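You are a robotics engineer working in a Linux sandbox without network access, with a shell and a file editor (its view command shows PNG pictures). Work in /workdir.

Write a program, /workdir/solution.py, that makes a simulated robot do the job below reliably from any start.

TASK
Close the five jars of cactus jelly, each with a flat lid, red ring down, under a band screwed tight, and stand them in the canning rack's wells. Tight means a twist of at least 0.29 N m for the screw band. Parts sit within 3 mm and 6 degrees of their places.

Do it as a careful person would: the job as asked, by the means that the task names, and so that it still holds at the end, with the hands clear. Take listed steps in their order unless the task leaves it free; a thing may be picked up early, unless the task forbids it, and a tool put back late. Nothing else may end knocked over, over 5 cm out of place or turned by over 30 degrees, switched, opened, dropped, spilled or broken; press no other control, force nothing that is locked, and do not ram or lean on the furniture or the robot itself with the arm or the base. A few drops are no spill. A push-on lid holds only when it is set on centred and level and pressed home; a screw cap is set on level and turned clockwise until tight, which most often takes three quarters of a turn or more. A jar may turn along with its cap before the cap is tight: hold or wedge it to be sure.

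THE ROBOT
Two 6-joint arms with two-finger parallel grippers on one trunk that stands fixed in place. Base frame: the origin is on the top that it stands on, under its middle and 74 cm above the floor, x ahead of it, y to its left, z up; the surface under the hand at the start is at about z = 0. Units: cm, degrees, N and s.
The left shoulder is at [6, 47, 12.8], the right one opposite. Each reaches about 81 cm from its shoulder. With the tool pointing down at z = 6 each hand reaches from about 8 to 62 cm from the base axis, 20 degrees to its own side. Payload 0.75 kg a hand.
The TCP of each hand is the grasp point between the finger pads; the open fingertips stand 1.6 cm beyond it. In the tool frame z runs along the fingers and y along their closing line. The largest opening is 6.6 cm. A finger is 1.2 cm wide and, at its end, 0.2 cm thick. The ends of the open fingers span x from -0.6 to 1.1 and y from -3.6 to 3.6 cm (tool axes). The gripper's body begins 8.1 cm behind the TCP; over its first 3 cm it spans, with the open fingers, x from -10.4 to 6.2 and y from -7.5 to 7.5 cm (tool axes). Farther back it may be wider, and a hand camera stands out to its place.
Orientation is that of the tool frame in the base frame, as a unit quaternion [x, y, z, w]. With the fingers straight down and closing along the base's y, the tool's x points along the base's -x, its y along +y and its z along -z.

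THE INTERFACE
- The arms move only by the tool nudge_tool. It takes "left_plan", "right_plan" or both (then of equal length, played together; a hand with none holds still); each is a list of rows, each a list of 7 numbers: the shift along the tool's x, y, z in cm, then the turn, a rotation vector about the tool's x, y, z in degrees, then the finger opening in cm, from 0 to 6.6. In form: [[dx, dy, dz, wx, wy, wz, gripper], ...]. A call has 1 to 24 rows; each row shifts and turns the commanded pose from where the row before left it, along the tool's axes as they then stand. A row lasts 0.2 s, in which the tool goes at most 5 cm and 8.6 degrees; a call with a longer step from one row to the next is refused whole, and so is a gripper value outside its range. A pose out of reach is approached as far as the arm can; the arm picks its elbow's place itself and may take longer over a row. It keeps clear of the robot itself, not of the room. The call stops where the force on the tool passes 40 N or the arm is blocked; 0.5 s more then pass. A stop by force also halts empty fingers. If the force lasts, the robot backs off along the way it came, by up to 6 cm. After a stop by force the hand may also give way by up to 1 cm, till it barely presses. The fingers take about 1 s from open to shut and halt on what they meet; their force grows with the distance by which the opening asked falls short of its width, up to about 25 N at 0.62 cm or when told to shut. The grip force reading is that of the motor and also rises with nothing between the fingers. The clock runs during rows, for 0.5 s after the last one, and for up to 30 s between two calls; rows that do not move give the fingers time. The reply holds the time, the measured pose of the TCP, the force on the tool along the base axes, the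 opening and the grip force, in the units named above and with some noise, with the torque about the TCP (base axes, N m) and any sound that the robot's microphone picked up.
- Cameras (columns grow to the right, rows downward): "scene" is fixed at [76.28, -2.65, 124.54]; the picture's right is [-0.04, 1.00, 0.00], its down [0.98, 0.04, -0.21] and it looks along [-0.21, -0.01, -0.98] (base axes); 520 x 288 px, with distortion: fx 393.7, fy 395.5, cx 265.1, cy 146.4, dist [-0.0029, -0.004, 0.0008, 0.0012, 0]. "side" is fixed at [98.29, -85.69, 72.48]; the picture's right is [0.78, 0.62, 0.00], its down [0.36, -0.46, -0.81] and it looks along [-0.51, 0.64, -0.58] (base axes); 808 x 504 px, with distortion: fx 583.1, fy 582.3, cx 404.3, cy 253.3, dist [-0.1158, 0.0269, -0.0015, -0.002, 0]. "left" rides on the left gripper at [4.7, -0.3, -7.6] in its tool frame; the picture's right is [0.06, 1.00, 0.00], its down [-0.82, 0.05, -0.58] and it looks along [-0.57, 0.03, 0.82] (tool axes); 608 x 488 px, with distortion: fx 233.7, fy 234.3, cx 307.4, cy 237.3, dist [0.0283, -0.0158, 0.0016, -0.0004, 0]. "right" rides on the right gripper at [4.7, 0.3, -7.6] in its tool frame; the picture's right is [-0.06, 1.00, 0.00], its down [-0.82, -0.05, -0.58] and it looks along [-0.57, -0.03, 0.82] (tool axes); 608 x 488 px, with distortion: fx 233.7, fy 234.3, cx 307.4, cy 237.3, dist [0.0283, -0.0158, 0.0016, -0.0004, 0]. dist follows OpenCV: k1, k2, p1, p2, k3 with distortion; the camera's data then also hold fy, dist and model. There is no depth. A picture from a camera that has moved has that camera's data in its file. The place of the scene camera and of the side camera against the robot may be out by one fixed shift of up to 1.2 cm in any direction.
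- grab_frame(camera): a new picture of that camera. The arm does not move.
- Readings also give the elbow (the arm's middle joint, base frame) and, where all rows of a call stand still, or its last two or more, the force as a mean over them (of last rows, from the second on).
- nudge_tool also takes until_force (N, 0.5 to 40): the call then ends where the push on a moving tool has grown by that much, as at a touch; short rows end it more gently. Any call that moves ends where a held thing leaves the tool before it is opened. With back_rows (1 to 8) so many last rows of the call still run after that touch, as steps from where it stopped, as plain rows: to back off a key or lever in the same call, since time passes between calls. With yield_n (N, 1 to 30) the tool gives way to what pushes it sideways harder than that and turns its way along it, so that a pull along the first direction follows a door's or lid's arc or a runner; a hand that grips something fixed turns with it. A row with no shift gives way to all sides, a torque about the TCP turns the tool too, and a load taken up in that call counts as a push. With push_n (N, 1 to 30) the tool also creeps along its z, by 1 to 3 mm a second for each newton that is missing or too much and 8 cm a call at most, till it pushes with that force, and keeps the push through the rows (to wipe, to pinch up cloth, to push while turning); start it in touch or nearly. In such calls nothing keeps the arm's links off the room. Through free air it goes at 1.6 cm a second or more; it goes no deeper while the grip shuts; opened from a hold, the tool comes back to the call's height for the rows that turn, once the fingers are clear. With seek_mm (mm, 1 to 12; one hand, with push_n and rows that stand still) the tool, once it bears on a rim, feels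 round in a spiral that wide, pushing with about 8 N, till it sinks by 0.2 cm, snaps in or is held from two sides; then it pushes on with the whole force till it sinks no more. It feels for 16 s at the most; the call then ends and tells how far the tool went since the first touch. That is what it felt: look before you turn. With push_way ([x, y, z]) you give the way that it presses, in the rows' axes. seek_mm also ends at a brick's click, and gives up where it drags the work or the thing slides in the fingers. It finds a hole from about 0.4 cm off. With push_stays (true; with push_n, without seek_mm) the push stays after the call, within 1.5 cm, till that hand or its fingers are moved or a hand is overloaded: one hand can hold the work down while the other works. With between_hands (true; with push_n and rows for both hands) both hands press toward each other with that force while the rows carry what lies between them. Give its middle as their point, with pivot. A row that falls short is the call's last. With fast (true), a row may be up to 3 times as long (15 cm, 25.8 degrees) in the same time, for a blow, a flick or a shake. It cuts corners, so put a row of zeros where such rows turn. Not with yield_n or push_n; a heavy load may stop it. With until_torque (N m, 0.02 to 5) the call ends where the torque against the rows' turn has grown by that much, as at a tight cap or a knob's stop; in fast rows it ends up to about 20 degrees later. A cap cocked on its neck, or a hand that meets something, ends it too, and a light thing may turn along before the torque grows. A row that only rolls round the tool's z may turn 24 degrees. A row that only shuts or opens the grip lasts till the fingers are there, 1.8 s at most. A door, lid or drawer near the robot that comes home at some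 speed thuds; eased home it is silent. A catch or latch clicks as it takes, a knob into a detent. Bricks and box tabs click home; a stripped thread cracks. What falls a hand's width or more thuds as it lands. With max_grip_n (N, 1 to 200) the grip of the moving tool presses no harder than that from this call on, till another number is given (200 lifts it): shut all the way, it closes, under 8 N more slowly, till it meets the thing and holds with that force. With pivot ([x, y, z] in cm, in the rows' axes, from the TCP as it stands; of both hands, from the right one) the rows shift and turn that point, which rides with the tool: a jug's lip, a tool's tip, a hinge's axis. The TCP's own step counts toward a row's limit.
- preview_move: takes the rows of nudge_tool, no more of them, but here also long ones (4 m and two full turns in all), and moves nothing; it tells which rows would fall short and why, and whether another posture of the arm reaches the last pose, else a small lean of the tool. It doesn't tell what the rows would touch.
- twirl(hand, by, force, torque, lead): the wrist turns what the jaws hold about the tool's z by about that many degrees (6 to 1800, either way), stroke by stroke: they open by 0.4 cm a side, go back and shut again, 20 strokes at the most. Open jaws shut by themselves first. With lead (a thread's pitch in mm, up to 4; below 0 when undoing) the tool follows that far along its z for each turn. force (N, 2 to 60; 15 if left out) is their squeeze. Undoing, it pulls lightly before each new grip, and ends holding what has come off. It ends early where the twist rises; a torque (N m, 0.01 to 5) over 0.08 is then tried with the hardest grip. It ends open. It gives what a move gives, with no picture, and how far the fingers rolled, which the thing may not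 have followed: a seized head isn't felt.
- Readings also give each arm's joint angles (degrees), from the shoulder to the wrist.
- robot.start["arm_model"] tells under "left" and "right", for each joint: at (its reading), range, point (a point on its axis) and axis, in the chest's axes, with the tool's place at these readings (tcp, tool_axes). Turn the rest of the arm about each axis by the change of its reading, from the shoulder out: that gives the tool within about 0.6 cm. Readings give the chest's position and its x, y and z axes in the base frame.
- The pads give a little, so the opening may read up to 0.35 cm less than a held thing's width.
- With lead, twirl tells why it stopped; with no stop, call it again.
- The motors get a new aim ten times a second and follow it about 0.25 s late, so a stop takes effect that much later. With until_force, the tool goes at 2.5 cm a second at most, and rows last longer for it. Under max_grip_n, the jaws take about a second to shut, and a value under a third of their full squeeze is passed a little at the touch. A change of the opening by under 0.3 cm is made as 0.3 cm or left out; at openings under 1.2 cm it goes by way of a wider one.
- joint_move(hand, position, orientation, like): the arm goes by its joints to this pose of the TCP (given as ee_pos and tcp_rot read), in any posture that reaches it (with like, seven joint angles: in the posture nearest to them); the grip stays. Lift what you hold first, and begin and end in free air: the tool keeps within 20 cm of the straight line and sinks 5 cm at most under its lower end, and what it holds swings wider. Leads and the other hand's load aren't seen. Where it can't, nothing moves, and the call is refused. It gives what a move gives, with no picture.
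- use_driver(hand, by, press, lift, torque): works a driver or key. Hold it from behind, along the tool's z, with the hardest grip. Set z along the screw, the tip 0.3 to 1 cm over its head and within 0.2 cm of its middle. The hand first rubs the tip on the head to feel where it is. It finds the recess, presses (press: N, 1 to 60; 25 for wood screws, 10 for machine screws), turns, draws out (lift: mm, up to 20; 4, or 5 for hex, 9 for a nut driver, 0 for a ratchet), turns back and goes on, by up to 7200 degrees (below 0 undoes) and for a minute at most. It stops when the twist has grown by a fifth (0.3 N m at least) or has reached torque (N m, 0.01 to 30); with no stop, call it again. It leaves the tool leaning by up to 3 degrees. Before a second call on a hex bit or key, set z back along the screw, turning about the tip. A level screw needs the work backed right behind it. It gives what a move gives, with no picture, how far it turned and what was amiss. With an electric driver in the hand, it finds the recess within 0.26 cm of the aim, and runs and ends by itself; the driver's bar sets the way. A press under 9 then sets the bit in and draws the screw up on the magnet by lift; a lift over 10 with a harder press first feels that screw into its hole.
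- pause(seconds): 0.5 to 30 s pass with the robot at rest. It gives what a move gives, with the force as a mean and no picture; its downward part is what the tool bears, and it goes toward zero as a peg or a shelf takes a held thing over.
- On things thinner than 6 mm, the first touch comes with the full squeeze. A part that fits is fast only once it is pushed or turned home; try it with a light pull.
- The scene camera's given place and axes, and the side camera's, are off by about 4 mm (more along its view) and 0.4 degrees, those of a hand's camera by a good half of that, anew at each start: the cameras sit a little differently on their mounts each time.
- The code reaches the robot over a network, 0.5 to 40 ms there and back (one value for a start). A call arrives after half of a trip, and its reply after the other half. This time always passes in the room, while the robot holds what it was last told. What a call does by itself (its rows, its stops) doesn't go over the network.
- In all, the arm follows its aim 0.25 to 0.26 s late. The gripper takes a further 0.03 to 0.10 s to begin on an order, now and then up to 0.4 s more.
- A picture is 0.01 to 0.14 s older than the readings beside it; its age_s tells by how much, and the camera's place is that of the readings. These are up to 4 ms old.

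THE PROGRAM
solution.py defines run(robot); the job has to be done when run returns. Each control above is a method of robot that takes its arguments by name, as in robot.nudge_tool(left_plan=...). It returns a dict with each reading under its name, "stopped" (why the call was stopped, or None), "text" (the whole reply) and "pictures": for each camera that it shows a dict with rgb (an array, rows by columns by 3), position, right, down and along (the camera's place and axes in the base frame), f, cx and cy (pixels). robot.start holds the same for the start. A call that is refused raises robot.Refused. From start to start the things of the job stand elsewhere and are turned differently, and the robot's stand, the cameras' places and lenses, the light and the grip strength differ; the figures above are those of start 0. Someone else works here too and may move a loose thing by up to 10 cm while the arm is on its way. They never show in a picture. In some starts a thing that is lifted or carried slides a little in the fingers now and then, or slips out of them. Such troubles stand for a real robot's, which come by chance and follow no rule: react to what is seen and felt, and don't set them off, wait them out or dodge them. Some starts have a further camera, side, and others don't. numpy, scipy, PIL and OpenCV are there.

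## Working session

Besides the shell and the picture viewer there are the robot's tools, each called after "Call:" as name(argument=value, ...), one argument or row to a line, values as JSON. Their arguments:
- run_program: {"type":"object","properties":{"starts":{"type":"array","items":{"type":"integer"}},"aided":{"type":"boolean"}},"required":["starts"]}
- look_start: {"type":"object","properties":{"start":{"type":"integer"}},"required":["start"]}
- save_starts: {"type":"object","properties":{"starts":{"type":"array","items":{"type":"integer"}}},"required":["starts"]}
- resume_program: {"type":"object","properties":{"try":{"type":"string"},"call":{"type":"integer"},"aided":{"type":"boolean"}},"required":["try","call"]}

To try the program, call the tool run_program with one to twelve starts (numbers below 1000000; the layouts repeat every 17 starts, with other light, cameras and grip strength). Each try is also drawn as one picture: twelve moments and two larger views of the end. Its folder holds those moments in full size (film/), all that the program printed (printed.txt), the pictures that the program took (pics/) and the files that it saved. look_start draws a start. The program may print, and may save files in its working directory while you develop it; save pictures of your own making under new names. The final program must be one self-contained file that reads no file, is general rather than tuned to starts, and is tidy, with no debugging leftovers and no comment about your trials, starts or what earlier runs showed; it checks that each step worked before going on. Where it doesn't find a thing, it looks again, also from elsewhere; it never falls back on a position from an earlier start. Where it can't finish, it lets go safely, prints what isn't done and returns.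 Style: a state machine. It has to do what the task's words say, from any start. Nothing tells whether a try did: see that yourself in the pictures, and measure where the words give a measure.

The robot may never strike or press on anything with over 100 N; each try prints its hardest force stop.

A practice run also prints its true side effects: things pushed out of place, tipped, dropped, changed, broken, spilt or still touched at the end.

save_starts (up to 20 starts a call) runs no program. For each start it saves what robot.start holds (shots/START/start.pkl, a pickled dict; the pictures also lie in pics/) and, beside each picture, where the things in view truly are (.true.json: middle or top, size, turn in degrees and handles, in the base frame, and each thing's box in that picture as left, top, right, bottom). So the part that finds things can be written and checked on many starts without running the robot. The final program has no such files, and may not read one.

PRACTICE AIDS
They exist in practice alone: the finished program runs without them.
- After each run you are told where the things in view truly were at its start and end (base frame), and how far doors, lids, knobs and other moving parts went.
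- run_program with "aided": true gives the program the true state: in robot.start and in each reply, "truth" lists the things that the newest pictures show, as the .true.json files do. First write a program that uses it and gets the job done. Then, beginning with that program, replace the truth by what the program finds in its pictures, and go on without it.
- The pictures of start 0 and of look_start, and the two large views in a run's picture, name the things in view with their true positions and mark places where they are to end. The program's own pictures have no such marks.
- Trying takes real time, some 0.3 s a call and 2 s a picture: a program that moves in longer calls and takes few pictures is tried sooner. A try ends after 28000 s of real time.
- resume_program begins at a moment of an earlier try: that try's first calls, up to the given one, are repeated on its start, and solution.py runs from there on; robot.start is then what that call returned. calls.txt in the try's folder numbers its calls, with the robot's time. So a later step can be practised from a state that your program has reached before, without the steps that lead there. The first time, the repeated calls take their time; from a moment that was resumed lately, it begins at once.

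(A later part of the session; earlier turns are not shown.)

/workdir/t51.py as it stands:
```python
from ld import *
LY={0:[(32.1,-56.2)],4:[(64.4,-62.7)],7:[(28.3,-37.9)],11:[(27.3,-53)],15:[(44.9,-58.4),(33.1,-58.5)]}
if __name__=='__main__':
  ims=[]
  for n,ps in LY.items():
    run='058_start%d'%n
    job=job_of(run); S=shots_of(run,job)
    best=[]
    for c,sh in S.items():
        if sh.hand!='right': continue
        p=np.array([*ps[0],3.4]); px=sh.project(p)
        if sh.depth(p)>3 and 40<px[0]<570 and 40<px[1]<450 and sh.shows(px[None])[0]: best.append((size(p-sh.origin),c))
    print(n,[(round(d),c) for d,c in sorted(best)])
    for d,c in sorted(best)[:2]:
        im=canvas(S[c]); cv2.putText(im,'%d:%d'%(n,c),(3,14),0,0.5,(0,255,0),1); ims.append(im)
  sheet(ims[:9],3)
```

```bash
cd /workdir && cat src/d_find.py src/e_room.py src/z_dev.py
```

```text
# ---------------------------------------------------------------- finding the parts

USUAL_TOP = {"lid": 2.58, "band": 2.65, "jar": 10.6}


def kind_by_colour(shot, centre, normal=UP):
    red, _, grey = colour_shares(shot, centre, normal, [0.6, 1.4, 2.1])
    _, gold_rim, grey_rim = colour_shares(shot, centre, normal, [3.0, 3.2, 3.4])
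    if gold_rim > 0.35:
        return "band"
    if red > 0.15:
        return "jar"
    return "lid" if min(grey, grey_rim) > 0.5 else None


def parts_in(shot, kinds, height, rough=False):
    """The parts of these kinds that a picture shows with their tops near a height. Rough, while its tilt is unknown."""
    found = []
    for centre, score in zip(*round_things(shot, height, 36)):
        kind, distance = kind_by_colour(shot, centre), size(centre - shot.origin)
        if score > 0.45 and kind in kinds:
            part = locate(shot, kind, centre, UP, 1.0, 0.1 * distance if rough else 1.6, 8.0)
            part = part if rough or distance > 30 else locate_tilted(shot, part)
            if part.quality > 0.35 and part.shown > 0.4:
                found.append(part)
    return found


def rim_paleness(shot, jar):
    """A jar's mouth has a pale rim, while the wood shows through its foot."""
    out = spokes(jar.normal, 36)
    colours = shot.colours((jar.centre - 0.27 * jar.normal + 3.2 * out)[out @ unit(shot.origin - jar.centre) > 0.4])
    return np.median(colours[:, 2] / (colours[:, 0] + 15)) if len(colours) > 2 else 0.7


def locate_lying(shot, middle, yaw, floor, reach):
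    """Fits a jar that lies on its side, by its middle and the heading of its mouth."""
    radius, height = BULK["lying jar"]
    for reach, deep, lean in ((reach, 0.6, 10.0), (0.5, 0.1, 3.0), (0.0, 0.1, 3.0)):
        jar = locate(shot, "lying jar", middle + height / 2 * heading(yaw), heading(yaw), reach, deep, lean)
        middle, yaw = on_plane(shot, jar.middle, floor + radius), bearing(jar.normal)
    return Part("lying jar", middle + height / 2 * heading(yaw), heading(yaw), jar.quality, jar.shown)


def lying_jars_in(shot, floor):
    """Patches of jelly are tried as jars on their sides, turned every way. floor gives the height under a point."""
    points, pixels = ground_plan(shot, BULK["lying jar"][0], 26, 2)
    jelly = cv2.GaussianBlur(np.float32(jelly_share(shot.pick(shot.image, pixels)) > 0.8) * shot.shows(pixels), (0, 0), 6)
    found = []
    for middle in points[(jelly == cv2.dilate(jelly, np.ones((13, 13)))) & (jelly > 0.2)]:
        fits = [locate_lying(shot, middle, yaw, floor(middle), 3.5) for yaw in range(0, 360, 20)]
        jar = max(fits, key=lambda fit: fit.quality * fit.shown)
        ways = [jar, locate_lying(shot, jar.middle, bearing(-jar.normal), floor(middle), 0.6)]
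        found.append(max(ways, key=lambda way: rim_paleness(shot, way) + 0.3 * way.quality))
    return [jar for jar in found if jar.quality > 0.38 and jar.shown > 0.55]


def on_plane(shot, point, height):
    """Where the line of sight through a point meets a level plane."""
    way = point - shot.origin
    return shot.origin + way * (height - shot.origin[2]) / way[2]


def adjust(arm, shots, kinds):
    """Calibrates an arm by pictures of the parts as they lie."""
    places = {}
    for rough in (True, False):
        arm.model.sightings = []
        for shot in shots:
            arm.place(shot)
            for part in parts_in(shot, kinds, USUAL_TOP[kinds[0]], rough):
                at = on_plane(shot, part.centre, USUAL_TOP[part.kind])
                near = [key for key in places if key[0] == part.kind and apart(places[key], at) < 4.5]
                if part.shown > 0.6 and size(at - shot.origin) < (33 if rough else 38):
                    arm.note(shot, near[0] if near else (part.kind, at.tobytes()), USUAL_TOP[part.kind], part)
            if rough and arm.model.sightings:
                places = arm.model.calibrate()
    if len(arm.model.sightings) < 6:
        raise Trouble(f"the {arm.hand} camera sees too few parts to be calibrated")
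    arm.model.calibrate()


# ---------------------------------------------------------------- the fixtures

CARD_SIZE, CARD_LEAN = (30.4, 42.0), 28.0
MAT_SIZE, MAT_TOP = (32.8, 40.2), 1.0
BOARD_SIZE = (33.0, 27.6)
RACK_RADIUS, RACK_FLOOR = 12.3, 0.8
WELLS, WELL_CIRCLE, WELL_HEIGHT = 5, 8.33, 3.65


class Spot:
    """Where a fixture stands and how it is turned."""

    def __init__(self, x, y, yaw=0.0, quality=0.0):
        self.origin, self.yaw, self.axes, self.quality = np.array([x, y, 0.0]), yaw, turn(UP, yaw), quality

    def world(self, points):
        return np.asarray(points, float) @ self.axes.T + self.origin

    def local(self, points):
        return (np.asarray(points, float) - self.origin) @ self.axes

    def inside(self, point, extent):
        """How far a point lies inside the fixture's edge."""
        return float(np.min(np.array(extent) / 2 - np.abs(self.local(point)[:2])))


def frame_outline(length, width):
    """Points round a rectangle and the outward way at each."""
    run = np.linspace(-0.46, 0.46, 16)[:, None]
    sides = [(sign * a * depth / 2 + run * b * breadth, sign * a + 0 * run)
             for a, b, depth, breadth in ((EX, EY, length, width), (EY, EX, width, length)) for sign in (1, -1)]
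    return np.vstack([side[0] for side in sides]), np.vstack([side[1] for side in sides])


def outline(name):
    if name == "rack":
        return RACK_RADIUS * spokes(UP, 48) + RACK_FLOOR * UP, spokes(UP, 48)
    if name == "card":
        points, outward = frame_outline(*CARD_SIZE)
        lean, low = turn(EY, 90 - CARD_LEAN), points[:, 0] > -0.15 * CARD_SIZE[0]
        return (points[low] - CARD_SIZE[0] / 2 * EX) @ lean.T, outward[low] @ lean.T
    points, outward = frame_outline(*(MAT_SIZE if name == "mat" else BOARD_SIZE))
    return points + MAT_TOP * UP, outward


def fit_outline(shot, name, middle, spans):
    """Finds a pale fixture on the wooden top, by the step in colour round it; spans are x, y and turn."""
    points, outward = outline(name)
    r, g, b = np.moveaxis(cv2.GaussianBlur(shot.image, (0, 0), 0.8), 2, 0)
    warmth = np.where((r + g + b > 130) & (shot.clear > 0), (r - b + 2 * (r - g)) / (r + g + b + 30), np.nan)
    best, spans = np.array(middle, float), np.array(spans, float)
    for step in (1.2, 0.4, 0.15):
        steps = np.array([step, step, 2.5 * step])
        xs, ys, yaws = (at + gap * np.arange(-(span // gap), span // gap + 1) for at, span, gap in zip(best, spans, steps))
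        places, found = np.array(list(itertools.product(xs, ys, [0.0])))[:, None], []
        for yaw in yaws:
            inner, outer = (shot.pick(warmth, shot.project(places + (points + side * (0.3 + step / 2) * outward) @ turn(UP, yaw).T))
                            for side in (-1, 1))
            score = np.mean(np.tanh(np.nan_to_num(outer - inner) / 0.05), 1)
            found.append((score.max(), *places[score.argmax(), 0, :2], yaw))
        quality, *best = max(found)
        spans = np.minimum(spans, 1.5 * steps)
    return Spot(*best, quality)


def wells_of(rack):
    return [rack.world(WELL_CIRCLE * heading(72.0 * k) + WELL_HEIGHT * UP) for k in range(WELLS)]


def find_rack(shot, guess, span):
    """The rack's place by its plate, and its turn by its rings; of the five like turns, the nearest to the guess."""
    x, y = fit_outline(shot, "rack", (*guess.origin[:2], 0.0), (span, span, 0.0)).origin[:2]
    shifts = np.array(list(itertools.product(range(-6, 7, 2), repeat=2)))

    def rings_show(rack):
        drawn = [edge_pixels(shot, edge, well, UP, 40)[1:3] for well in wells_of(rack) for edge in EDGES["well"]]
        pixels, outward = np.concatenate(drawn, axis=1)
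        strength = np.maximum(shot.edge_strength(pixels[:, None] + shifts, outward, GREY, 0, 1.4), 0)
        return np.sum(shot.shows(pixels[:, None] + shifts) * strength / (strength + 4), 0).max()

    return max((Spot(x, y, guess.yaw + yaw) for yaw in np.arange(-36, 36, 1.5)), key=rings_show)


def wells_in(shot, rack, numbers=range(WELLS)):
    """The rings that a picture shows well, by their numbers."""
    seen = {k: locate(shot, "well", wells_of(rack)[k], UP, 0.8, 0.5, 1.0) for k in numbers}
    return {k: well for k, well in seen.items() if well.quality > 0.38 and well.shown > 0.5}


def rack_through(centres, weights, guess):
    """The rack whose wells lie nearest to these centres; a single well leaves its turn as guessed."""
    numbers = list(centres)
    given = np.array([centres[k][:2] for k in numbers])

    def misfit(x):
        gaps = (np.array(wells_of(Spot(*x)))[numbers, :2] - given) * np.array(weights)[:, None]
        return np.r_[gaps.ravel(), 0.02 * (x[2] - guess.yaw)]

    return Spot(*least_squares(misfit, [*guess.origin[:2], guess.yaw], loss="soft_l1", f_scale=0.06).x)


class Room:
    """The fixtures and the loose parts as they were last seen."""

    def __init__(self, scene):
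        self.parts = []
        self.fit(scene)

    def fit(self, scene):
        self.card = fit_outline(scene, "card", (28, -5, 0), (14, 16, 24))
        self.mat = fit_outline(scene, "mat", (52, 28, 0), (14, 14, 15))
        self.board = fit_outline(scene, "board", (52, -40, 0), (14, 14, 15))
        self.rack = fit_outline(scene, "rack", (50, -5, 0), (20, 20, 0))

    def floor(self, point):
        """The height of the surface under a point."""
        if max(self.mat.inside(point, MAT_SIZE), self.board.inside(point, BOARD_SIZE)) > 0:
            return MAT_TOP
        return RACK_FLOOR if apart(point, self.rack.origin) < RACK_RADIUS else 0.0

    def shift(self, by):
        self.card, self.mat, self.board, self.rack = (
            Spot(*(spot.origin + by)[:2], spot.yaw) for spot in (self.card, self.mat, self.board, self.rack))

    def card_distance(self, points):
        half = np.array([*CARD_SIZE, 1.0]) / 2
        return beyond(np.abs(self.card.local(points) @ turn(EY, 90 - CARD_LEAN) + half * [1, 0, 1]) - half).min()

    def distance(self, points, spare=()):
        """The least distance of these points from the card, the rack and the parts, but for the spared ones."""
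        gaps = [self.card_distance(points)]
        gaps += [part.distance(points).min() for part in self.parts if part not in spare]
        if self.rack not in spare:
            gaps.append(Part("rack", at_height(self.rack.origin, BULK["rack"][1])).distance(points).min())
        return float(min(gaps))

    def hide_card(self, shot):
        """Its drawings of bands and jars are not to be taken for parts."""
        face = box((-CARD_SIZE[0], 0), np.array([-0.5, 0.5]) * CARD_SIZE[1], (0, 0))
        shot.hide_ahead(self.card.world(face @ turn(EY, 90 - CARD_LEAN).T), 2)

    def of_kind(self, *kinds):
        return [part for part in self.parts if part.kind in kinds]

    def at(self, part):
        """What is now known to be in a part's place."""
        return next((known for known in self.of_kind(part.kind) if apart(known.centre, part.centre) < 3.5), part)

    def forget(self, *parts):
        self.parts = [part for part in self.parts if part not in parts]

    def learn(self, part):
        """Takes note of a part, in place of whatever was known to be there."""
        self.forget(*[known for known in self.parts if apart(known.middle, part.middle) < 3.5])
        self.parts.append(part)
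        return part
import pickle, time, glob as _glob  # DEV
np.set_printoptions(precision=2, suppress=True, linewidth=200)  # DEV
RESUME, STOP, T0, LINK, SHOTS = None, None, time.time(), [None], []  # DEV
NAMES = {"lid": "flat lid", "band": "screw band", "jar": "jelly jar", "closed jar": "screw band", "lying jar": "jelly jar"}  # DEV
def log(*a):  # DEV
    with open("log.txt", "a") as f: _print(LINK[0].count if LINK[0] else 0, *a, file=f)  # DEV
import builtins; _print = builtins.print  # DEV
def print(*a):  # DEV
    log(*a)  # DEV
    if not str(a[0]).startswith("  !"): _print(LINK[0].count if LINK[0] else 0, *a)  # DEV
def keep(arm, shot):  # DEV
    SHOTS.append((arm.link.count, arm.hand, shot.origin, shot.axes, shot.tool, shot.q, arm.width, shot.focal, shot.middle, shot.dist, arm.held and (arm.held.kind, arm.held.centre, arm.held.normal)))  # DEV
    pickle.dump(SHOTS, open("shots.pkl", "wb"))  # DEV
def nearest_true(link, name, at):  # DEV
    return min([t for t in link.truth or [] if t["name"] == name], key=lambda t: size(np.array(t["centre"]) - at), default=None)  # DEV
def tell(job, tag, part, fresh=False):  # DEV
    text = ""  # DEV
    if fresh and job.link.truth: job.scene()  # DEV
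    mid = part.centre - part.normal * {"lid": 0.18, "band": 0.83, "jar": 4.8, "lying jar": 4.8, "closed jar": 0.83}[part.kind]  # DEV
    t = nearest_true(job.link, NAMES[part.kind], mid)  # DEV
    if t: text = "| true %s d %s tilt %s" % (t["centre"], mid - t["centre"], t["tilt"])  # DEV
    log(tag, part.kind, part.centre, "lean %.1f q %.2f %.2f" % (part.lean, part.quality, part.shown), text)  # DEV
def angles(stroke):  # DEV
    link = stroke.arm.link  # DEV
    if not link.truth or not WATCH: return ""  # DEV
    link.call("grab_frame", camera="side" if "side" in WATCH else "scene")  # DEV
    j, b = nearest_true(link, "jelly jar", stroke.centre), nearest_true(link, "screw band", stroke.centre)  # DEV
    return "jar %s %s band %s %s" % (j["centre"], j["yaw"], b["centre"], b["yaw"])  # DEV
WATCH = ""  # DEV
def checkpoint(job, state):  # DEV
    LINK[0] = job.link  # DEV
    name = getattr(state, "func", state).__name__  # DEV
    log("==", name, "t %.0f real %.0f" % (job.link.reading["t"], time.time() - T0))  # DEV
    robot, reading = job.link.robot, job.link.reading  # DEV
    plays = [a.__dict__.pop("play", None) for a in (job.left, job.right)]  # DEV
    job.link.robot, job.link.reading = None, {k: v for k, v in reading.items() if k != "pictures"}  # DEV
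    known = [a.known for a in (job.left, job.right)]  # DEV
    job.left.known = job.right.known = (None, None)  # DEV
    pickle.dump((job, state), open("state_%d.pkl" % job.link.count, "wb"))  # DEV
    job.link.robot, job.link.reading = robot, reading  # DEV
    for a, play in zip((job.left, job.right), plays): a.__dict__.update({"play": play} if play else {})  # DEV
    if STOP and STOP(job, name): raise SystemExit  # DEV
def dev_run(robot):  # DEV
    if not RESUME: return run(robot)  # DEV
    job, state = pickle.load(open(sorted(_glob.glob("/workdir/runs/%s*/state_%d.pkl" % RESUME))[0], "rb"))  # DEV
    job.link.robot, job.link.truth = robot, robot.start.get("truth")  # DEV
    if EDIT: state = EDIT(job) or state  # DEV
    job.run(state)  # DEV
EDIT, HALT, PROBES = None, False, None  # DEV
def trace(job, arm, kind):  # DEV
    inner = arm.play  # DEV
    def play(rows, **options):  # DEV
        inner(rows, **options)  # DEV
        F, (p, r) = arm.read("contact_force"), arm.pose  # DEV
        job.link.call("grab_frame", camera=arm.hand)  # DEV
        t = nearest_true(job.link, NAMES[kind], p)  # DEV
        log("   ~ corner", p + r @ HEEL, "F", F, "w", arm.width, arm.read("finger_force"), "rows", len(rows), t and (t["centre"], t["tilt"]), [u["centre"] for u in job.link.truth if "rack" in u["name"]])  # DEV
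    arm.play = play  # DEV
```

```bash
cd /workdir && cat src/b_vision.py
```

```text
# ---------------------------------------------------------------- pictures

GREY, RED, GOLD, JELLY = range(4)
ALL, NEAR, FAR, WALL, FOOT = 0, 1, -1, 2, 3

# Radius and height of each kind of part.
BULK = {"lid": (3.36, 0.3), "band": (3.7, 1.65), "jar": (3.4, 9.6), "lying jar": (3.4, 9.6), "closed jar": (3.7, 10.02),
        "rack": (12.3, 3.85), "arm's foot": (7.5, 17.0)}

# The edges of each part, from the middle of its top: radius, height, rounding (of a wall: its length),
# the side of the part that shows it, channel, sign of the outward step.
EDGES = {
    "lid": [(3.36, -0.03, 0.0, ALL, GREY, 0), (2.86, 0.0, 0.0, ALL, GREY, 0), (2.57, -0.08, 0.0, ALL, GREY, 0),
            (1.22, -0.08, 0.0, ALL, GREY, 0), (0.97, -0.06, 0.0, ALL, GREY, 0)],
    "band": [(2.81, 0.0, 0.0, ALL, GREY, 0), (2.80, -0.05, 0.0, NEAR, GOLD, 1),
             (3.29, -0.17, 0.30, FAR, GOLD, -1), (3.53, -1.42, 0.10, NEAR, GOLD, -1)],
    "jar": [(2.82, 0.0, 0.0, NEAR, RED, -1), (2.83, -0.70, 0.0, FAR, RED, -1),
            (3.20, -0.54, 0.0, NEAR, GREY, 0), (3.20, 0.0, 0.0, FAR, GREY, 0)],
    "lying jar": [(3.05, -2.4, 6.2, WALL, JELLY, -1), (3.05, -8.85, 0.0, FOOT, JELLY, -1), (2.85, -0.7, 0.0, NEAR, JELLY, 0),
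                  (3.2, -0.54, 0.0, NEAR, GREY, 0), (3.2, 0.0, 0.0, NEAR, GREY, 0)],
    "closed jar": [(3.55, -1.65, 0.0, NEAR, GOLD, 0), (3.29, -0.30, 0.30, NEAR, GOLD, 0), (3.55, -0.4, 1.0, WALL, GOLD, -1)],
    "well": [(3.75, 0.0, 0.18, ALL, GREY, 0), (3.75, 0.0, -0.18, ALL, GREY, 0)],
}
# The edges that a jar shows from the side, counted from its foot.
FLANK = [(3.41, 6.0, 5.0, WALL, GREY, 0), (3.1, 6.0, 5.0, WALL, GREY, 0), (3.1, 6.0, 5.0, WALL, RED, -1),
         (3.1, 0.75, 0.0, NEAR, GREY, 0), (3.1, 0.75, 0.0, NEAR, RED, -1), (2.7, 0.7, 0.7, NEAR, GREY, 0)]

# A finger in the tool frame, y counted outward from its pad.
TIP_Z, TIP_FRONT, TIP_BACK, TIP_THICK = 1.56, -0.09, 0.88, 0.21
FRONT_EDGE, BACK_EDGE = np.array([-1.09, 0.30, -3.0]), np.array([0.30, 0.64, -1.5])
PAD, HEEL = np.array([0.4, 0.0, TIP_Z]), np.array([TIP_BACK, 0.0, TIP_Z])
# The open fingertips are too close for a jar, but the fingers' back edges spread: here they fit its neck, and its band.
WAIST, ROOT = np.array([1.28, 0.0, -0.44]), np.array([1.88, 0.0, -3.44])


def jelly_share(colours):
    """Even behind the glass's reflections, jelly is less green than wood, board or label."""
    r, g, b = np.moveaxis(colours, -1, 0)
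    return np.clip((r + b - 2 * g) / (r + b + 2 * g + 60) / 0.1 - 0.2, 0, 1)


class Shot:
    """A picture and the pose of its camera."""

    def __init__(self, picture):
        self.image = np.asarray(picture["rgb"], np.float32)
        self.origin = np.array(picture["position"], float)
        u, _, v = np.linalg.svd(np.array([picture["right"], picture["down"], picture["along"]], float))
        self.axes = u @ v
        self.focal = np.array([picture["f"], picture.get("fy", picture["f"])], float)
        self.middle = np.array([picture["cx"], picture["cy"]], float)
        self.dist = np.array(picture.get("dist", [0.0] * 5), float)
        self.clear = np.zeros(self.image.shape[:2], np.uint8)
        self.clear[3:-3, 3:-3] = 1
        self.slope_cache = {}

    def move(self, shift, rotation):
        self.origin = rotation @ self.origin + shift
        self.axes = self.axes @ rotation.T

    def project(self, points):
        q = (np.asarray(points, float) - self.origin) @ self.axes.T
        depth = np.maximum(q[..., 2], 0.05)
        x, y = q[..., 0] / depth, q[..., 1] / depth
        r = np.minimum(x * x + y * y, 3.0)
        k1, k2, p1, p2, k3 = self.dist
        gain = 1 + r * (k1 + r * (k2 + r * k3))
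        bent = [x * gain + 2 * p1 * x * y + p2 * (r + 2 * x * x), y * gain + p1 * (r + 2 * y * y) + 2 * p2 * x * y]
        return np.stack(bent, -1) * self.focal + self.middle

    def ray(self, pixels):
        lens = np.array([[self.focal[0], 0, self.middle[0]], [0, self.focal[1], self.middle[1]], [0, 0, 1]])
        q = cv2.undistortPoints(np.asarray(pixels, float).reshape(-1, 1, 2), lens, self.dist).reshape(-1, 2)
        return unit(np.c_[q, np.ones(len(q))] @ self.axes)

    def depth(self, point):
        return float((point - self.origin) @ self.axes[2])

    @staticmethod
    def pick(layer, pixels, mode=cv2.INTER_LINEAR):
        grid = np.asarray(pixels, np.float32)
        grid = grid if grid.ndim == 3 else grid.reshape(-1, 1, 2)
        return cv2.remap(layer, grid, None, mode).reshape(np.shape(pixels)[:-1] + layer.shape[2:])

    def shows(self, pixels):
        return self.pick(self.clear, pixels, cv2.INTER_NEAREST) > 0

    def colours(self, points):
        pixels = self.project(points)
        return self.pick(self.image, pixels)[self.shows(pixels)]

    def slopes(self, channel, blur):
        """The channel's gradient, along columns and along rows."""
        if (channel, blur) not in self.slope_cache:
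            image = cv2.GaussianBlur(self.image, (0, 0), blur)
            r, g, b = np.moveaxis(image, 2, 0)
            if channel == GREY:
                layer = np.dstack([90 * np.log((r + g + b) / 3 + 50), 260 * (r - b) / (r + b + 60)])
            elif channel == JELLY:
                layer = 60 * jelly_share(image)
            elif channel == RED:
                layer = 150 * (r - g) / (r + g + 30)
            else:
                layer = 200 * ((r + g) / 2 - b) / ((r + g) / 2 + b + 40)
            gain = max(1.0, blur) / 8
            self.slope_cache[channel, blur] = [cv2.Sobel(layer, -1, i, 1 - i) * gain for i in (1, 0)]
        return self.slope_cache[channel, blur]

    def edge_strength(self, pixels, outward, channel, sign, blur):
        """How sharply the channel steps across an edge at these pixels (points by samples)."""
        gx, gy = (self.pick(layer, pixels) for layer in self.slopes(channel, blur))
        nx, ny = outward[:, None, 0].astype(np.float32), outward[:, None, 1].astype(np.float32)
        if channel == GREY:
            nx, ny = nx[..., None], ny[..., None]
        across, along = gx * nx + gy * ny, gx * ny - gy * nx
        if channel == GREY:
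            return np.linalg.norm(across, axis=-1) - 0.7 * np.linalg.norm(along, axis=-1)
        return (sign * across if sign else np.abs(across)) - 0.7 * np.abs(along)

    def hide(self, points, margin=0):
        """Marks the outline of these points as not to be read."""
        hull = cv2.convexHull(np.clip(self.project(points), -4000, 4000).astype(np.int32))
        cv2.fillConvexPoly(self.clear, hull, 0)
        if margin:
            cv2.polylines(self.clear, [hull], True, 0, 2 * margin)

    def hide_ahead(self, points, margin):
        """The same for a thing that may reach round behind the camera."""
        ahead = points[unit(points - self.origin) @ self.axes[2] > 0.45]
        if len(ahead) > 2:
            self.hide(ahead, margin)

    def hide_fingers(self, position, axes, opening):
        front, back = np.array([TIP_FRONT, 0, TIP_Z]), np.array([TIP_BACK, 0, TIP_Z])
        outer = back + [0, TIP_THICK, 0]
        blade = [front, back, outer, front + 2.4 * FRONT_EDGE, outer + 3.2 * BACK_EDGE, [-2.0, 3.0, -5.6]]
        root = list(itertools.product((-2.0, 2.35), (0.75, 4.4), (-3.3, -6.5)))
        for part, side in itertools.product((blade, root), (1, -1)):
            self.hide(position + ((np.array(part) + [0, opening / 2, 0]) * [1, side, 1]) @ axes.T, 4)
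        palm = np.array(list(itertools.product((-8.0, -1.5), (-6.0, 6.0), (-6.3, -7.5))))
        self.hide(position + palm @ axes.T)


def best_along(strength, steps):
    """For each row of samples, where its peak lies, and how high it is."""
    rows = np.arange(len(strength))
    i = np.clip(strength.argmax(1), 1, len(steps) - 2)
    before, peak, after = strength[rows, i - 1], strength[rows, i], strength[rows, i + 1]
    bend = np.minimum(before - 2 * peak + after, -1e-6)
    where = steps[i] + np.clip(0.5 * (before - after) / bend, -1, 1) * (steps[1] - steps[0])
    return where, np.where((peak >= before) & (peak >= after), peak, 0.0)


def finger_edges(opening):
    """Points on the fingers' outline as the hand camera sees it, and the way it runs there."""
    front, back = np.array([TIP_FRONT, opening / 2, TIP_Z]), np.array([TIP_BACK, opening / 2, TIP_Z])
    long, short = np.linspace(0.12, 1, 10)[:, None], np.linspace(0.2, 0.8, 6)[:, None]
    points = np.vstack([back + [0, TIP_THICK, 0] + long * BACK_EDGE, back + short * (front - back),
                        front + long * FRONT_EDGE])
    ways = np.vstack([0 * long + BACK_EDGE, 0 * short + back - front, 0 * long - FRONT_EDGE])
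    return np.vstack([points, points * [1, -1, 1]]), np.vstack([ways, ways * [-1, 1, -1]])


def camera_error(shot, opening, guess):
    """How far a hand camera truly sits from its given place, told by the fingers. The shot is in tool axes."""
    points, ways = finger_edges(opening)
    light = cv2.GaussianBlur(np.log(shot.image.mean(2) + 30), (0, 0), 0.7)
    shift = np.array(guess, float)
    for span in (14, 9, 5, 3, 2):
        pixels = shot.project(points - shift)
        along = unit(shot.project(points - shift + 0.01 * ways) - pixels)
        outward = np.c_[along[:, 1], -along[:, 0]]
        steps = np.arange(-span, span + 0.1, 0.5)
        line = pixels[:, None] + steps[:, None] * outward[:, None]
        rise = shot.pick(light, line + 0.5 * outward[:, None]) - shot.pick(light, line - 0.5 * outward[:, None])
        where, height = best_along(np.sign(rise.sum()) * rise, steps)
        found, good = pixels + where[:, None] * outward, height > 0.05

        def misfit(x):
            return np.r_[np.sum((shot.project(points - x) - found) * outward, 1)[good], x]

        shift = least_squares(misfit, shift, loss="cauchy", f_scale=span / 4).x
    return shift, float(np.sum(np.abs(misfit(shift)[:-3]) < 0.8) / len(points))


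class Part:
    """A round part: the middle of its top, its axis, and how well it fitted the picture that it was seen in."""

    def __init__(self, kind, centre, normal=UP, quality=0.0, shown=0.0):
        self.kind, self.centre, self.normal = kind, np.array(centre, float), np.array(normal, float)
        self.quality, self.shown = quality, shown

    @property
    def lean(self):
        return angle_between(self.normal, UP)

    @property
    def foot(self):
        return self.centre - BULK[self.kind][1] * self.normal

    @property
    def middle(self):
        return (self.centre + self.foot) / 2

    def moved(self, shift, rotation):
        return Part(self.kind, rotation @ self.centre + shift, rotation @ self.normal, self.quality, self.shown)

    def outline(self):
        radius, height = BULK[self.kind]
        levels = np.linspace(self.centre, self.foot, int(height / 3) + 2)
        return (levels[:, None] + radius * spokes(self.normal, 16)).reshape(-1, 3)

    def distance(self, points):
        radius, height = BULK[self.kind]
        along = (points - self.centre) @ self.normal
        out = np.linalg.norm(points - self.centre - along[:, None] * self.normal, axis=1) - radius
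        return beyond(np.c_[out, np.abs(along + height / 2) - height / 2])


def beyond(excess):
    """The distance from a solid, given how far points lie beyond each pair of its faces."""
    return np.linalg.norm(np.maximum(excess, 0), axis=1) + np.minimum(excess.max(1), 0)


def edges_of(kind, from_side=False):
    flank = FLANK if kind == "closed jar" or kind == "jar" and from_side else []
    return EDGES[kind] + [(radius, height - BULK[kind][1], *rest) for radius, height, *rest in flank]


def edge_points(shot, edge, centre, normal, count):
    radius, height, rounding, side = edge[:4]
    if side == WALL:
        toward = cross(cross(normal, shot.origin - centre), normal)
        angle = np.degrees(np.arccos(min(radius / size(toward), 1)))
        out = np.repeat([turn(normal, sign * angle) @ unit(toward) for sign in (1, -1)], int(count * rounding / 20) + 3, 0)
        heights = np.tile(np.linspace(height, height - rounding, len(out) // 2), 2)[:, None]
        along = np.sign(cross(out, toward) @ normal)[:, None] * normal
        return centre + heights * normal + radius * out, along, np.full(len(out), angle > 30)
    out = spokes(normal, count)
    along = cross(normal, out)
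    points = centre + height * normal + radius * out
    sight = unit(shot.origin - points)
    if rounding:
        points = points + rounding * unit(cross(along, sight)) * np.sign(sight @ normal)[:, None]
    facing = np.sum(out * sight, 1) * (sight @ normal if side == FOOT else 1)
    return points, along, np.ones(count, bool) if side == ALL else side * facing > 0


def edge_pixels(shot, edge, centre, normal, count):
    points, along, facing = edge_points(shot, edge, centre, normal, count)
    pixels = shot.project(points)
    way = unit(shot.project(points + 0.01 * along) - pixels)
    outward = np.c_[way[:, 1], -way[:, 0]]
    return points, pixels, outward * np.sign(np.sum(outward * (pixels - pixels.mean(0)))), facing


def agreement(shot, edges, drawn, place, blur):
    """How well drawn edges agree with the picture in each of many trials; place gives their pixels in these."""
    total, count, whole = 0.0, 0.0, 0
    for edge, (points, pixels, outward, facing) in zip(edges, drawn):
        if facing.any():
            at = place(points[facing, None], pixels[facing, None]).astype(np.float32)
            strength, shown = np.maximum(shot.edge_strength(at, outward[facing], *edge[4:], blur), 0), shot.shows(at)
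            total, count, whole = total + np.sum(shown * strength / (strength + 4), 0), count + shown.sum(0), whole + facing.sum()
    return np.atleast_1d(total / (count + 0.25 * whole + 1e-6))


def slide_search(shot, edges, centre, normal, reach, deep):
    """Slides the part's edges over the picture, by up to reach cm across and deep cm in depth."""
    depth = shot.depth(centre)
    span = max(2.0, reach * shot.focal[0] / depth)
    step = max(1.0, span / 14)
    blur = 0.8 if step < 1.3 else 1.4 if step < 2.4 else 2.2
    grid = np.arange(-span, span + 0.01, step)
    shifts = np.array([s for s in itertools.product(grid, grid) if np.hypot(*s) <= span + 0.01])
    growth = max(edge[0] for edge in edges) * shot.focal[0] / depth * deep / depth
    pivot, best = shot.project(centre), (-1.0, None, None)
    drawn = [edge_pixels(shot, edge, centre, normal, int(14 * edge[0]) + 4) for edge in edges]
    for scale in 1 + np.linspace(-1, 1, 2 * int(np.ceil(growth / step)) + 1) * deep / depth:
        score = agreement(shot, edges, drawn, lambda _, pixels: pivot + (pixels - pivot) * scale + shifts, blur)
        if score.max() > best[0]:
            best = (score.max(), shifts[score.argmax()], scale)
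    ray = shot.ray(pivot + best[1])[0]
    return shot.origin + ray * depth / best[2] / (ray @ shot.axes[2])


def locate_held(shot, held, slide, swivel):
    """Fits a part that is held, given in tool axes. Between the fingers it can only slide (cm) and swivel (degrees)."""
    (p, r), edges, pivot = shot.tool, edges_of(held.kind, True), PAD if held.kind == "band" else WAIST
    if held.kind != "band":
        held = held.moved(-EY * (held.centre + held.normal * ((pivot - held.centre) @ held.normal))[1], np.eye(3))
    sideways = unit(cross(EY, held.normal))
    for axis, span, far in ((EY, swivel, slide), (sideways, swivel / 3, 0.45), (EY, swivel / 2, slide / 2), (sideways, 4, 0.15)):
        slides, trials = box((-far, far), (0, 0), (-far, far), 0.15), []
        for angle in 2.0 * np.arange(-(span // 2), span // 2 + 1):
            part = held.moved(pivot - turn(axis, angle) @ pivot, turn(axis, angle))
            drawn = [edge_pixels(shot, edge, p + r @ part.centre, r @ part.normal, int(10 * edge[0]) + 4) for edge in edges]
            score = agreement(shot, edges, drawn, lambda points, _: shot.project(points + slides @ r.T), 2.2)
            score = score - 0.02 * np.linalg.norm(slides, axis=1) - 0.001 * abs(angle)
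            trials.append((score.max(), part.moved(slides[score.argmax()], np.eye(3))))
        held = max(trials, key=lambda trial: trial[0])[1]
    return locate(shot, held.kind, p + r @ held.centre, r @ held.normal, 0.0, 0.1, 2.0, True).moved(-r.T @ p, r.T)


def find_edges(shot, edges, centre, normal, span):
    """Points of the part's edges in view: place, outward way in the picture, the real edge's offset, its strength."""
    steps, found, whole = np.arange(-span - 0.5, span + 0.6, 0.5), [], 0
    for edge in edges:
        points, pixels, outward, facing = edge_pixels(shot, edge, centre, normal, int(26 * edge[0]) + 4)
        strength = shot.edge_strength(pixels[:, None] + steps[:, None] * outward[:, None], outward, *edge[4:], 0.8)
        found.append(np.column_stack([points, outward, *best_along(strength, steps)])[facing & shot.shows(pixels)])
        whole += facing.sum()
    shot.edge_ids = np.concatenate([[i] * len(f) for i, f in enumerate(found)])  # DEV
    found = np.vstack(found)
    return found[:, :3], found[:, 3:5], found[:, 5], found[:, 6], len(found) / max(whole, 1)


def locate(shot, kind, centre, normal=UP, reach=1.0, deep=0.5, lean=3.0, from_side=False):
    """Fits a part near a guess; reach, deep (cm) and lean (degrees) tell how far off the guess may be."""
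    edges, centre, normal = edges_of(kind, from_side), np.array(centre, float), unit(np.array(normal, float))
    if shot.depth(centre) < 4:
        return Part(kind, centre, normal)
    guess, sight, tips, slack = centre, unit(centre - shot.origin), spokes(normal, 4)[:2], max(deep, 0.05)
    while reach > 0.12:
        centre = slide_search(shot, edges, centre, normal, reach, deep)
        reach, deep = reach / 4, deep / 2
    prior = np.vstack([np.r_[0.4 * sight / slack, 0, 0], np.eye(5)[3:] * 1.5 / lean, np.eye(5)[:3] * 0.3])
    for span in (2.5, 2.5, 2.0, 1.5, 1.5):
        points, outward, offset, strength, shown = find_edges(shot, edges, centre, normal, span)
        if np.sum(strength > 1.2) < 15:
            return Part(kind, centre, normal, 0.0, shown)
        pixels = shot.project(points)
        moves = np.sum((shot.project(points + 0.01 * np.eye(3)[:, None]) - pixels) * outward, 2).T / 0.01
        arms = (points - centre) * RADIAN
        rows = np.c_[moves, (arms @ normal)[:, None] * (moves @ tips.T) - (arms @ tips.T) * (moves @ normal)[:, None]]
        drift = np.r_[prior[:3] @ np.r_[guess - centre, -(tips @ normal) / RADIAN], 0, 0, 0]
        sure, x = np.where(strength > 1.2, np.abs(strength) / (np.abs(strength) + 3), 0), np.zeros(5)
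        for scale in np.array([4, 2, 1, 1, 1]) * span / 4:
            weighted = rows.T * sure / (1 + ((rows @ x - offset) / scale) ** 2)
            x = np.linalg.solve(weighted @ rows + prior.T @ prior, weighted @ offset + prior.T @ drift)
        centre, normal = centre + x[:3], unit(normal + RADIAN * x[3:] @ tips)
    return Part(kind, centre, normal, np.mean((sure > 0) & (np.abs(rows @ x - offset) < 0.7)), shown)


def locate_tilted(shot, part):
    """A part that has fitted poorly may lie at a slant."""
    def merit(fit):
        return fit.quality * min(fit.shown + 0.4, 1) + 0.05 * (fit is part)

    best = part
    for slant, count, enough in ((15, 6, 0.58), (30, 9, 0.4)):
        if best.quality < enough:
            normals = [turn(axis, slant) @ part.normal for axis in spokes(part.normal, count)]
            best = max([best, *(locate(shot, part.kind, part.centre, normal, 0.8, 1.2, 12.0) for normal in normals)], key=merit)
    return best


def draw(shot, kind, seen, canvas, zoom=1, corner=(0, 0), colour=(0, 255, 0)):  # DEV
    for edge in edges_of(kind, True):  # DEV
        _, pixels, _, facing = edge_pixels(shot, edge, seen.centre, seen.normal, 40)  # DEV
        for p in ((pixels - corner + 0.5) * zoom - 0.5)[facing & shot.shows(pixels)]:  # DEV
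            cv2.circle(canvas, (int(p[0] * 16), int(p[1] * 16)), 12, colour, -1, 8, 4)  # DEV


def ground_plan(shot, height, reach, scale=5):
    """The picture laid out on a level plane round the camera's foot: the plane's points and their pixels."""
    steps = np.arange(-reach, reach, 1 / scale)
    x, y = np.meshgrid(steps + shot.origin[0], steps + shot.origin[1], indexing="ij")
    points = np.dstack([x, y, np.full_like(x, height)])
    pixels = shot.project(points)
    pixels[unit(points - shot.origin) @ shot.axes[2] < 0.52] = -10
    return points, pixels


def round_things(shot, height, reach, most=14):
    """Where rings about as wide as a jar's mouth show, if they lie at this height."""
    points, pixels = ground_plan(shot, height, reach)
    shown = cv2.erode(shot.shows(pixels).astype(np.float32), np.ones((3, 3)))
    r, g, b = np.moveaxis(cv2.GaussianBlur(shot.pick(shot.image, pixels), (0, 0), 0.7), 2, 0)
    tensor = 0
    for layer in (90 * np.log((r + g + b) / 3 + 50), 260 * (r - b) / (r + b + 60), 150 * (r - g) / (r + g + 30)):
        tensor = tensor + (cv2.Sobel(layer, -1, 1, 0) + 1j * cv2.Sobel(layer, -1, 0, 1)) ** 2 / 64
    tensor = shown * tensor / (np.abs(tensor) + 9)
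    steps = np.arange(-22, 23) / 5
    offset = steps + 1j * steps[:, None]
    ring = np.exp(-((np.abs(offset) - 3.1) / 0.6) ** 2).astype(np.float32)
    radial = (ring * np.exp(2j * np.angle(offset))).astype(np.complex64)
    score = sum(cv2.filter2D(np.ascontiguousarray(part(tensor), np.float32), -1, part(radial).copy()) for part in (np.real, np.imag))
    score = score / (0.7 * cv2.filter2D(shown, -1, ring) + 0.3 * ring.sum())
    peaks = (score == cv2.dilate(score, np.ones((21, 21)))) & (score > 0.2)
    order = np.argsort(-score[peaks])[:most]
    return points[peaks][order], score[peaks][order]


def colour_shares(shot, centre, normal, radii):
    """The shares of red, gold and grey on circles round a point."""
    colours = shot.colours(centre + np.multiply.outer(radii, spokes(normal, 36)).reshape(-1, 3))
    if len(colours) < 10:
        return 0.0, 0.0, 0.0
    r, g, b = colours.T + 4
    red = (g < 0.55 * r) & (b > 0.75 * g)
    gold = (b < 0.56 * g) & (g > 0.6 * r)
    grey = np.minimum(b, g) > 0.72 * r
    return red.mean(), gold.mean(), grey.mean()
```

```bash
cd /workdir && cat ed.py && cat t60.py && cat t64.py && cat e12.py && cat t37.py | head -40
```

```text
class F:
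    def __init__(s,p): s.p='/workdir/src/'+p; s.s=open(s.p).read()
    def rep(s,a,b):
        assert s.s.count(a)==1,(s.s.count(a),a); s.s=s.s.replace(a,b); return s
    def between(s,a,b,new):
        assert s.s.count(a)==1,(s.s.count(a),a); i=s.s.index(a); j=s.s.index(b,i); s.s=s.s[:i]+new+s.s[j:]; return s
    def __enter__(s): return s
    def __exit__(s,t,*a):
        if t is None: open(s.p,'w').write(s.s)
from t37 import *
from t51 import LY
HEAD={0:-88,4:-84,7:-179,11:-173,15:-88}
for n,ps in LY.items():
    job,s,tr=layout(n); arm=job.right; job.station=job.room.mat.origin
    for p in ps:
        nrm=heading(HEAD[n]); jar=Part('lying jar',np.array([*p,3.4])+4.8*nrm,nrm)
        job.room.parts=[jar]+[Part('lying jar',np.array([*o,3.4])+4.8*nrm,nrm) for o in ps if o!=p]
        g=job.best_grip(arm,[jar],lying_grips)[1]; spot=job.free_spot(arm)
        down=cross(g.r[:,1],jar.normal)
        q=arm.posture(WAIST,jar.centre+g.stops[0],g.r); t=time.time()
        ways=list(raisings(jar,g,at_height(spot,12.6),arm.facing(spot))); gaps=np.array([arm.room_along(q,WAIST,w,[jar]) for w in ways])
        print(n,'gap %.1f'%job.room_for(arm,jar,g),to_vector(g.r@attitude(HEAD[n]).T),down,spot,q,'\n    ',gaps,'%.1f s'%(time.time()-t), arm.posture(WAIST,jar.centre-3.5*nrm-7.5*g.r[:,2],g.r))
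print([w[0] for w in ways[0]])
from t37 import *
job,s,tr=layout(7); arm=job.right
nrm=heading(-179); jar=Part('lying jar',np.array([28.3,-37.9,3.4])+4.8*nrm,nrm); job.room.parts=[jar]
for g in lying_grips(jar):
    out=[]
    for st in (g.stops[0],g.stops[2],g.stops[4]):
        q=arm.posture(WAIST,jar.centre+st,g.r)
        out.append(None if q is None else (round(q[5]),round(q[2]),round(size(to_vector(g.r@arm.model.true_chain(q)[1].T)),1)))
    print(to_vector(g.r@attitude(-179).T).round(),'%.2f'%job.room_for(arm,jar,g),out)
print(job.room.card.origin,job.room.card.yaw)
import lib
orig=lib.Job.next_step
def next_step(self):
    if self.loose("lying jar"):
        self.had=True
        return self.stand_up
    if getattr(self,'had',False):
        lib.tell(self,'end',self.loose('jar')[-1],True)
        return None
    return orig(self)
lib.Job.next_step=next_step
from t35 import *
d=float(sys.argv[1]); G=np.array([0.88+0.2*d,0,1.56-d])
def best(job,arm,foot,pitch,offs=(0,10,-10,20,-20)):
    out=[]
    for off in offs:
        r=attitude(arm.facing(foot)+off,pitch); drop=max((r@(G-[0.88,0,1.56]))[2],0)
        qs=[arm.posture(G,foot+h*UP,r) for h in (8.4,10.02+drop+1.0)]
        if all(q is not None for q in qs): out.append((min(job.room.card_distance(arm.bulk(q)) for q in qs),off,qs[0]))
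    return max(out,key=lambda o:min(o[0],3)-0.01*abs(o[1])) if out else None
def layout(n):
    job,s,tr=setup(n); room=job.room
    t=[t for t in (tr['things'] if isinstance(tr,dict) else tr) if 'rack' in t['name']][0]
    room.shift(at_height(t['centre'],0)-room.rack.origin); room.rack=Spot(*t['centre'][:2],t['yaw']+18)
    return job,s,tr
if __name__=='__main__':
  for n in range(17):
    job,s,tr=layout(n); room=job.room
    st=room.mat.world(np.array([3.8,3.8,1.0])-np.array([*MAT_SIZE,0])/2)
    st2=room.mat.world(np.array([8.8,3.8,1.0])-np.array([*MAT_SIZE,0])/2)
    for name,foot in [('st',st),('s5',st2)]+[('w%d'%k,at_height(w,0.8)) for k,w in enumerate(wells_of(room.rack))]:
        if apart(foot,job.right.shoulder)<64: continue
        line='L%-2d %s '%(n,name)
        for arm in job.arms:
            line+=' | %s %.0f '%(arm.hand[0],apart(foot,arm.shoulder))
            for pitch in (55,65,75,85):
                if arm is job.left and name[0]=='s': continue
                b=best(job,arm,foot,pitch); line+=' %11s'%('-' if b is None else '%.1f/%d/%d'%(min(b[0],9),b[1],b[2][4]))
        print(line)
```

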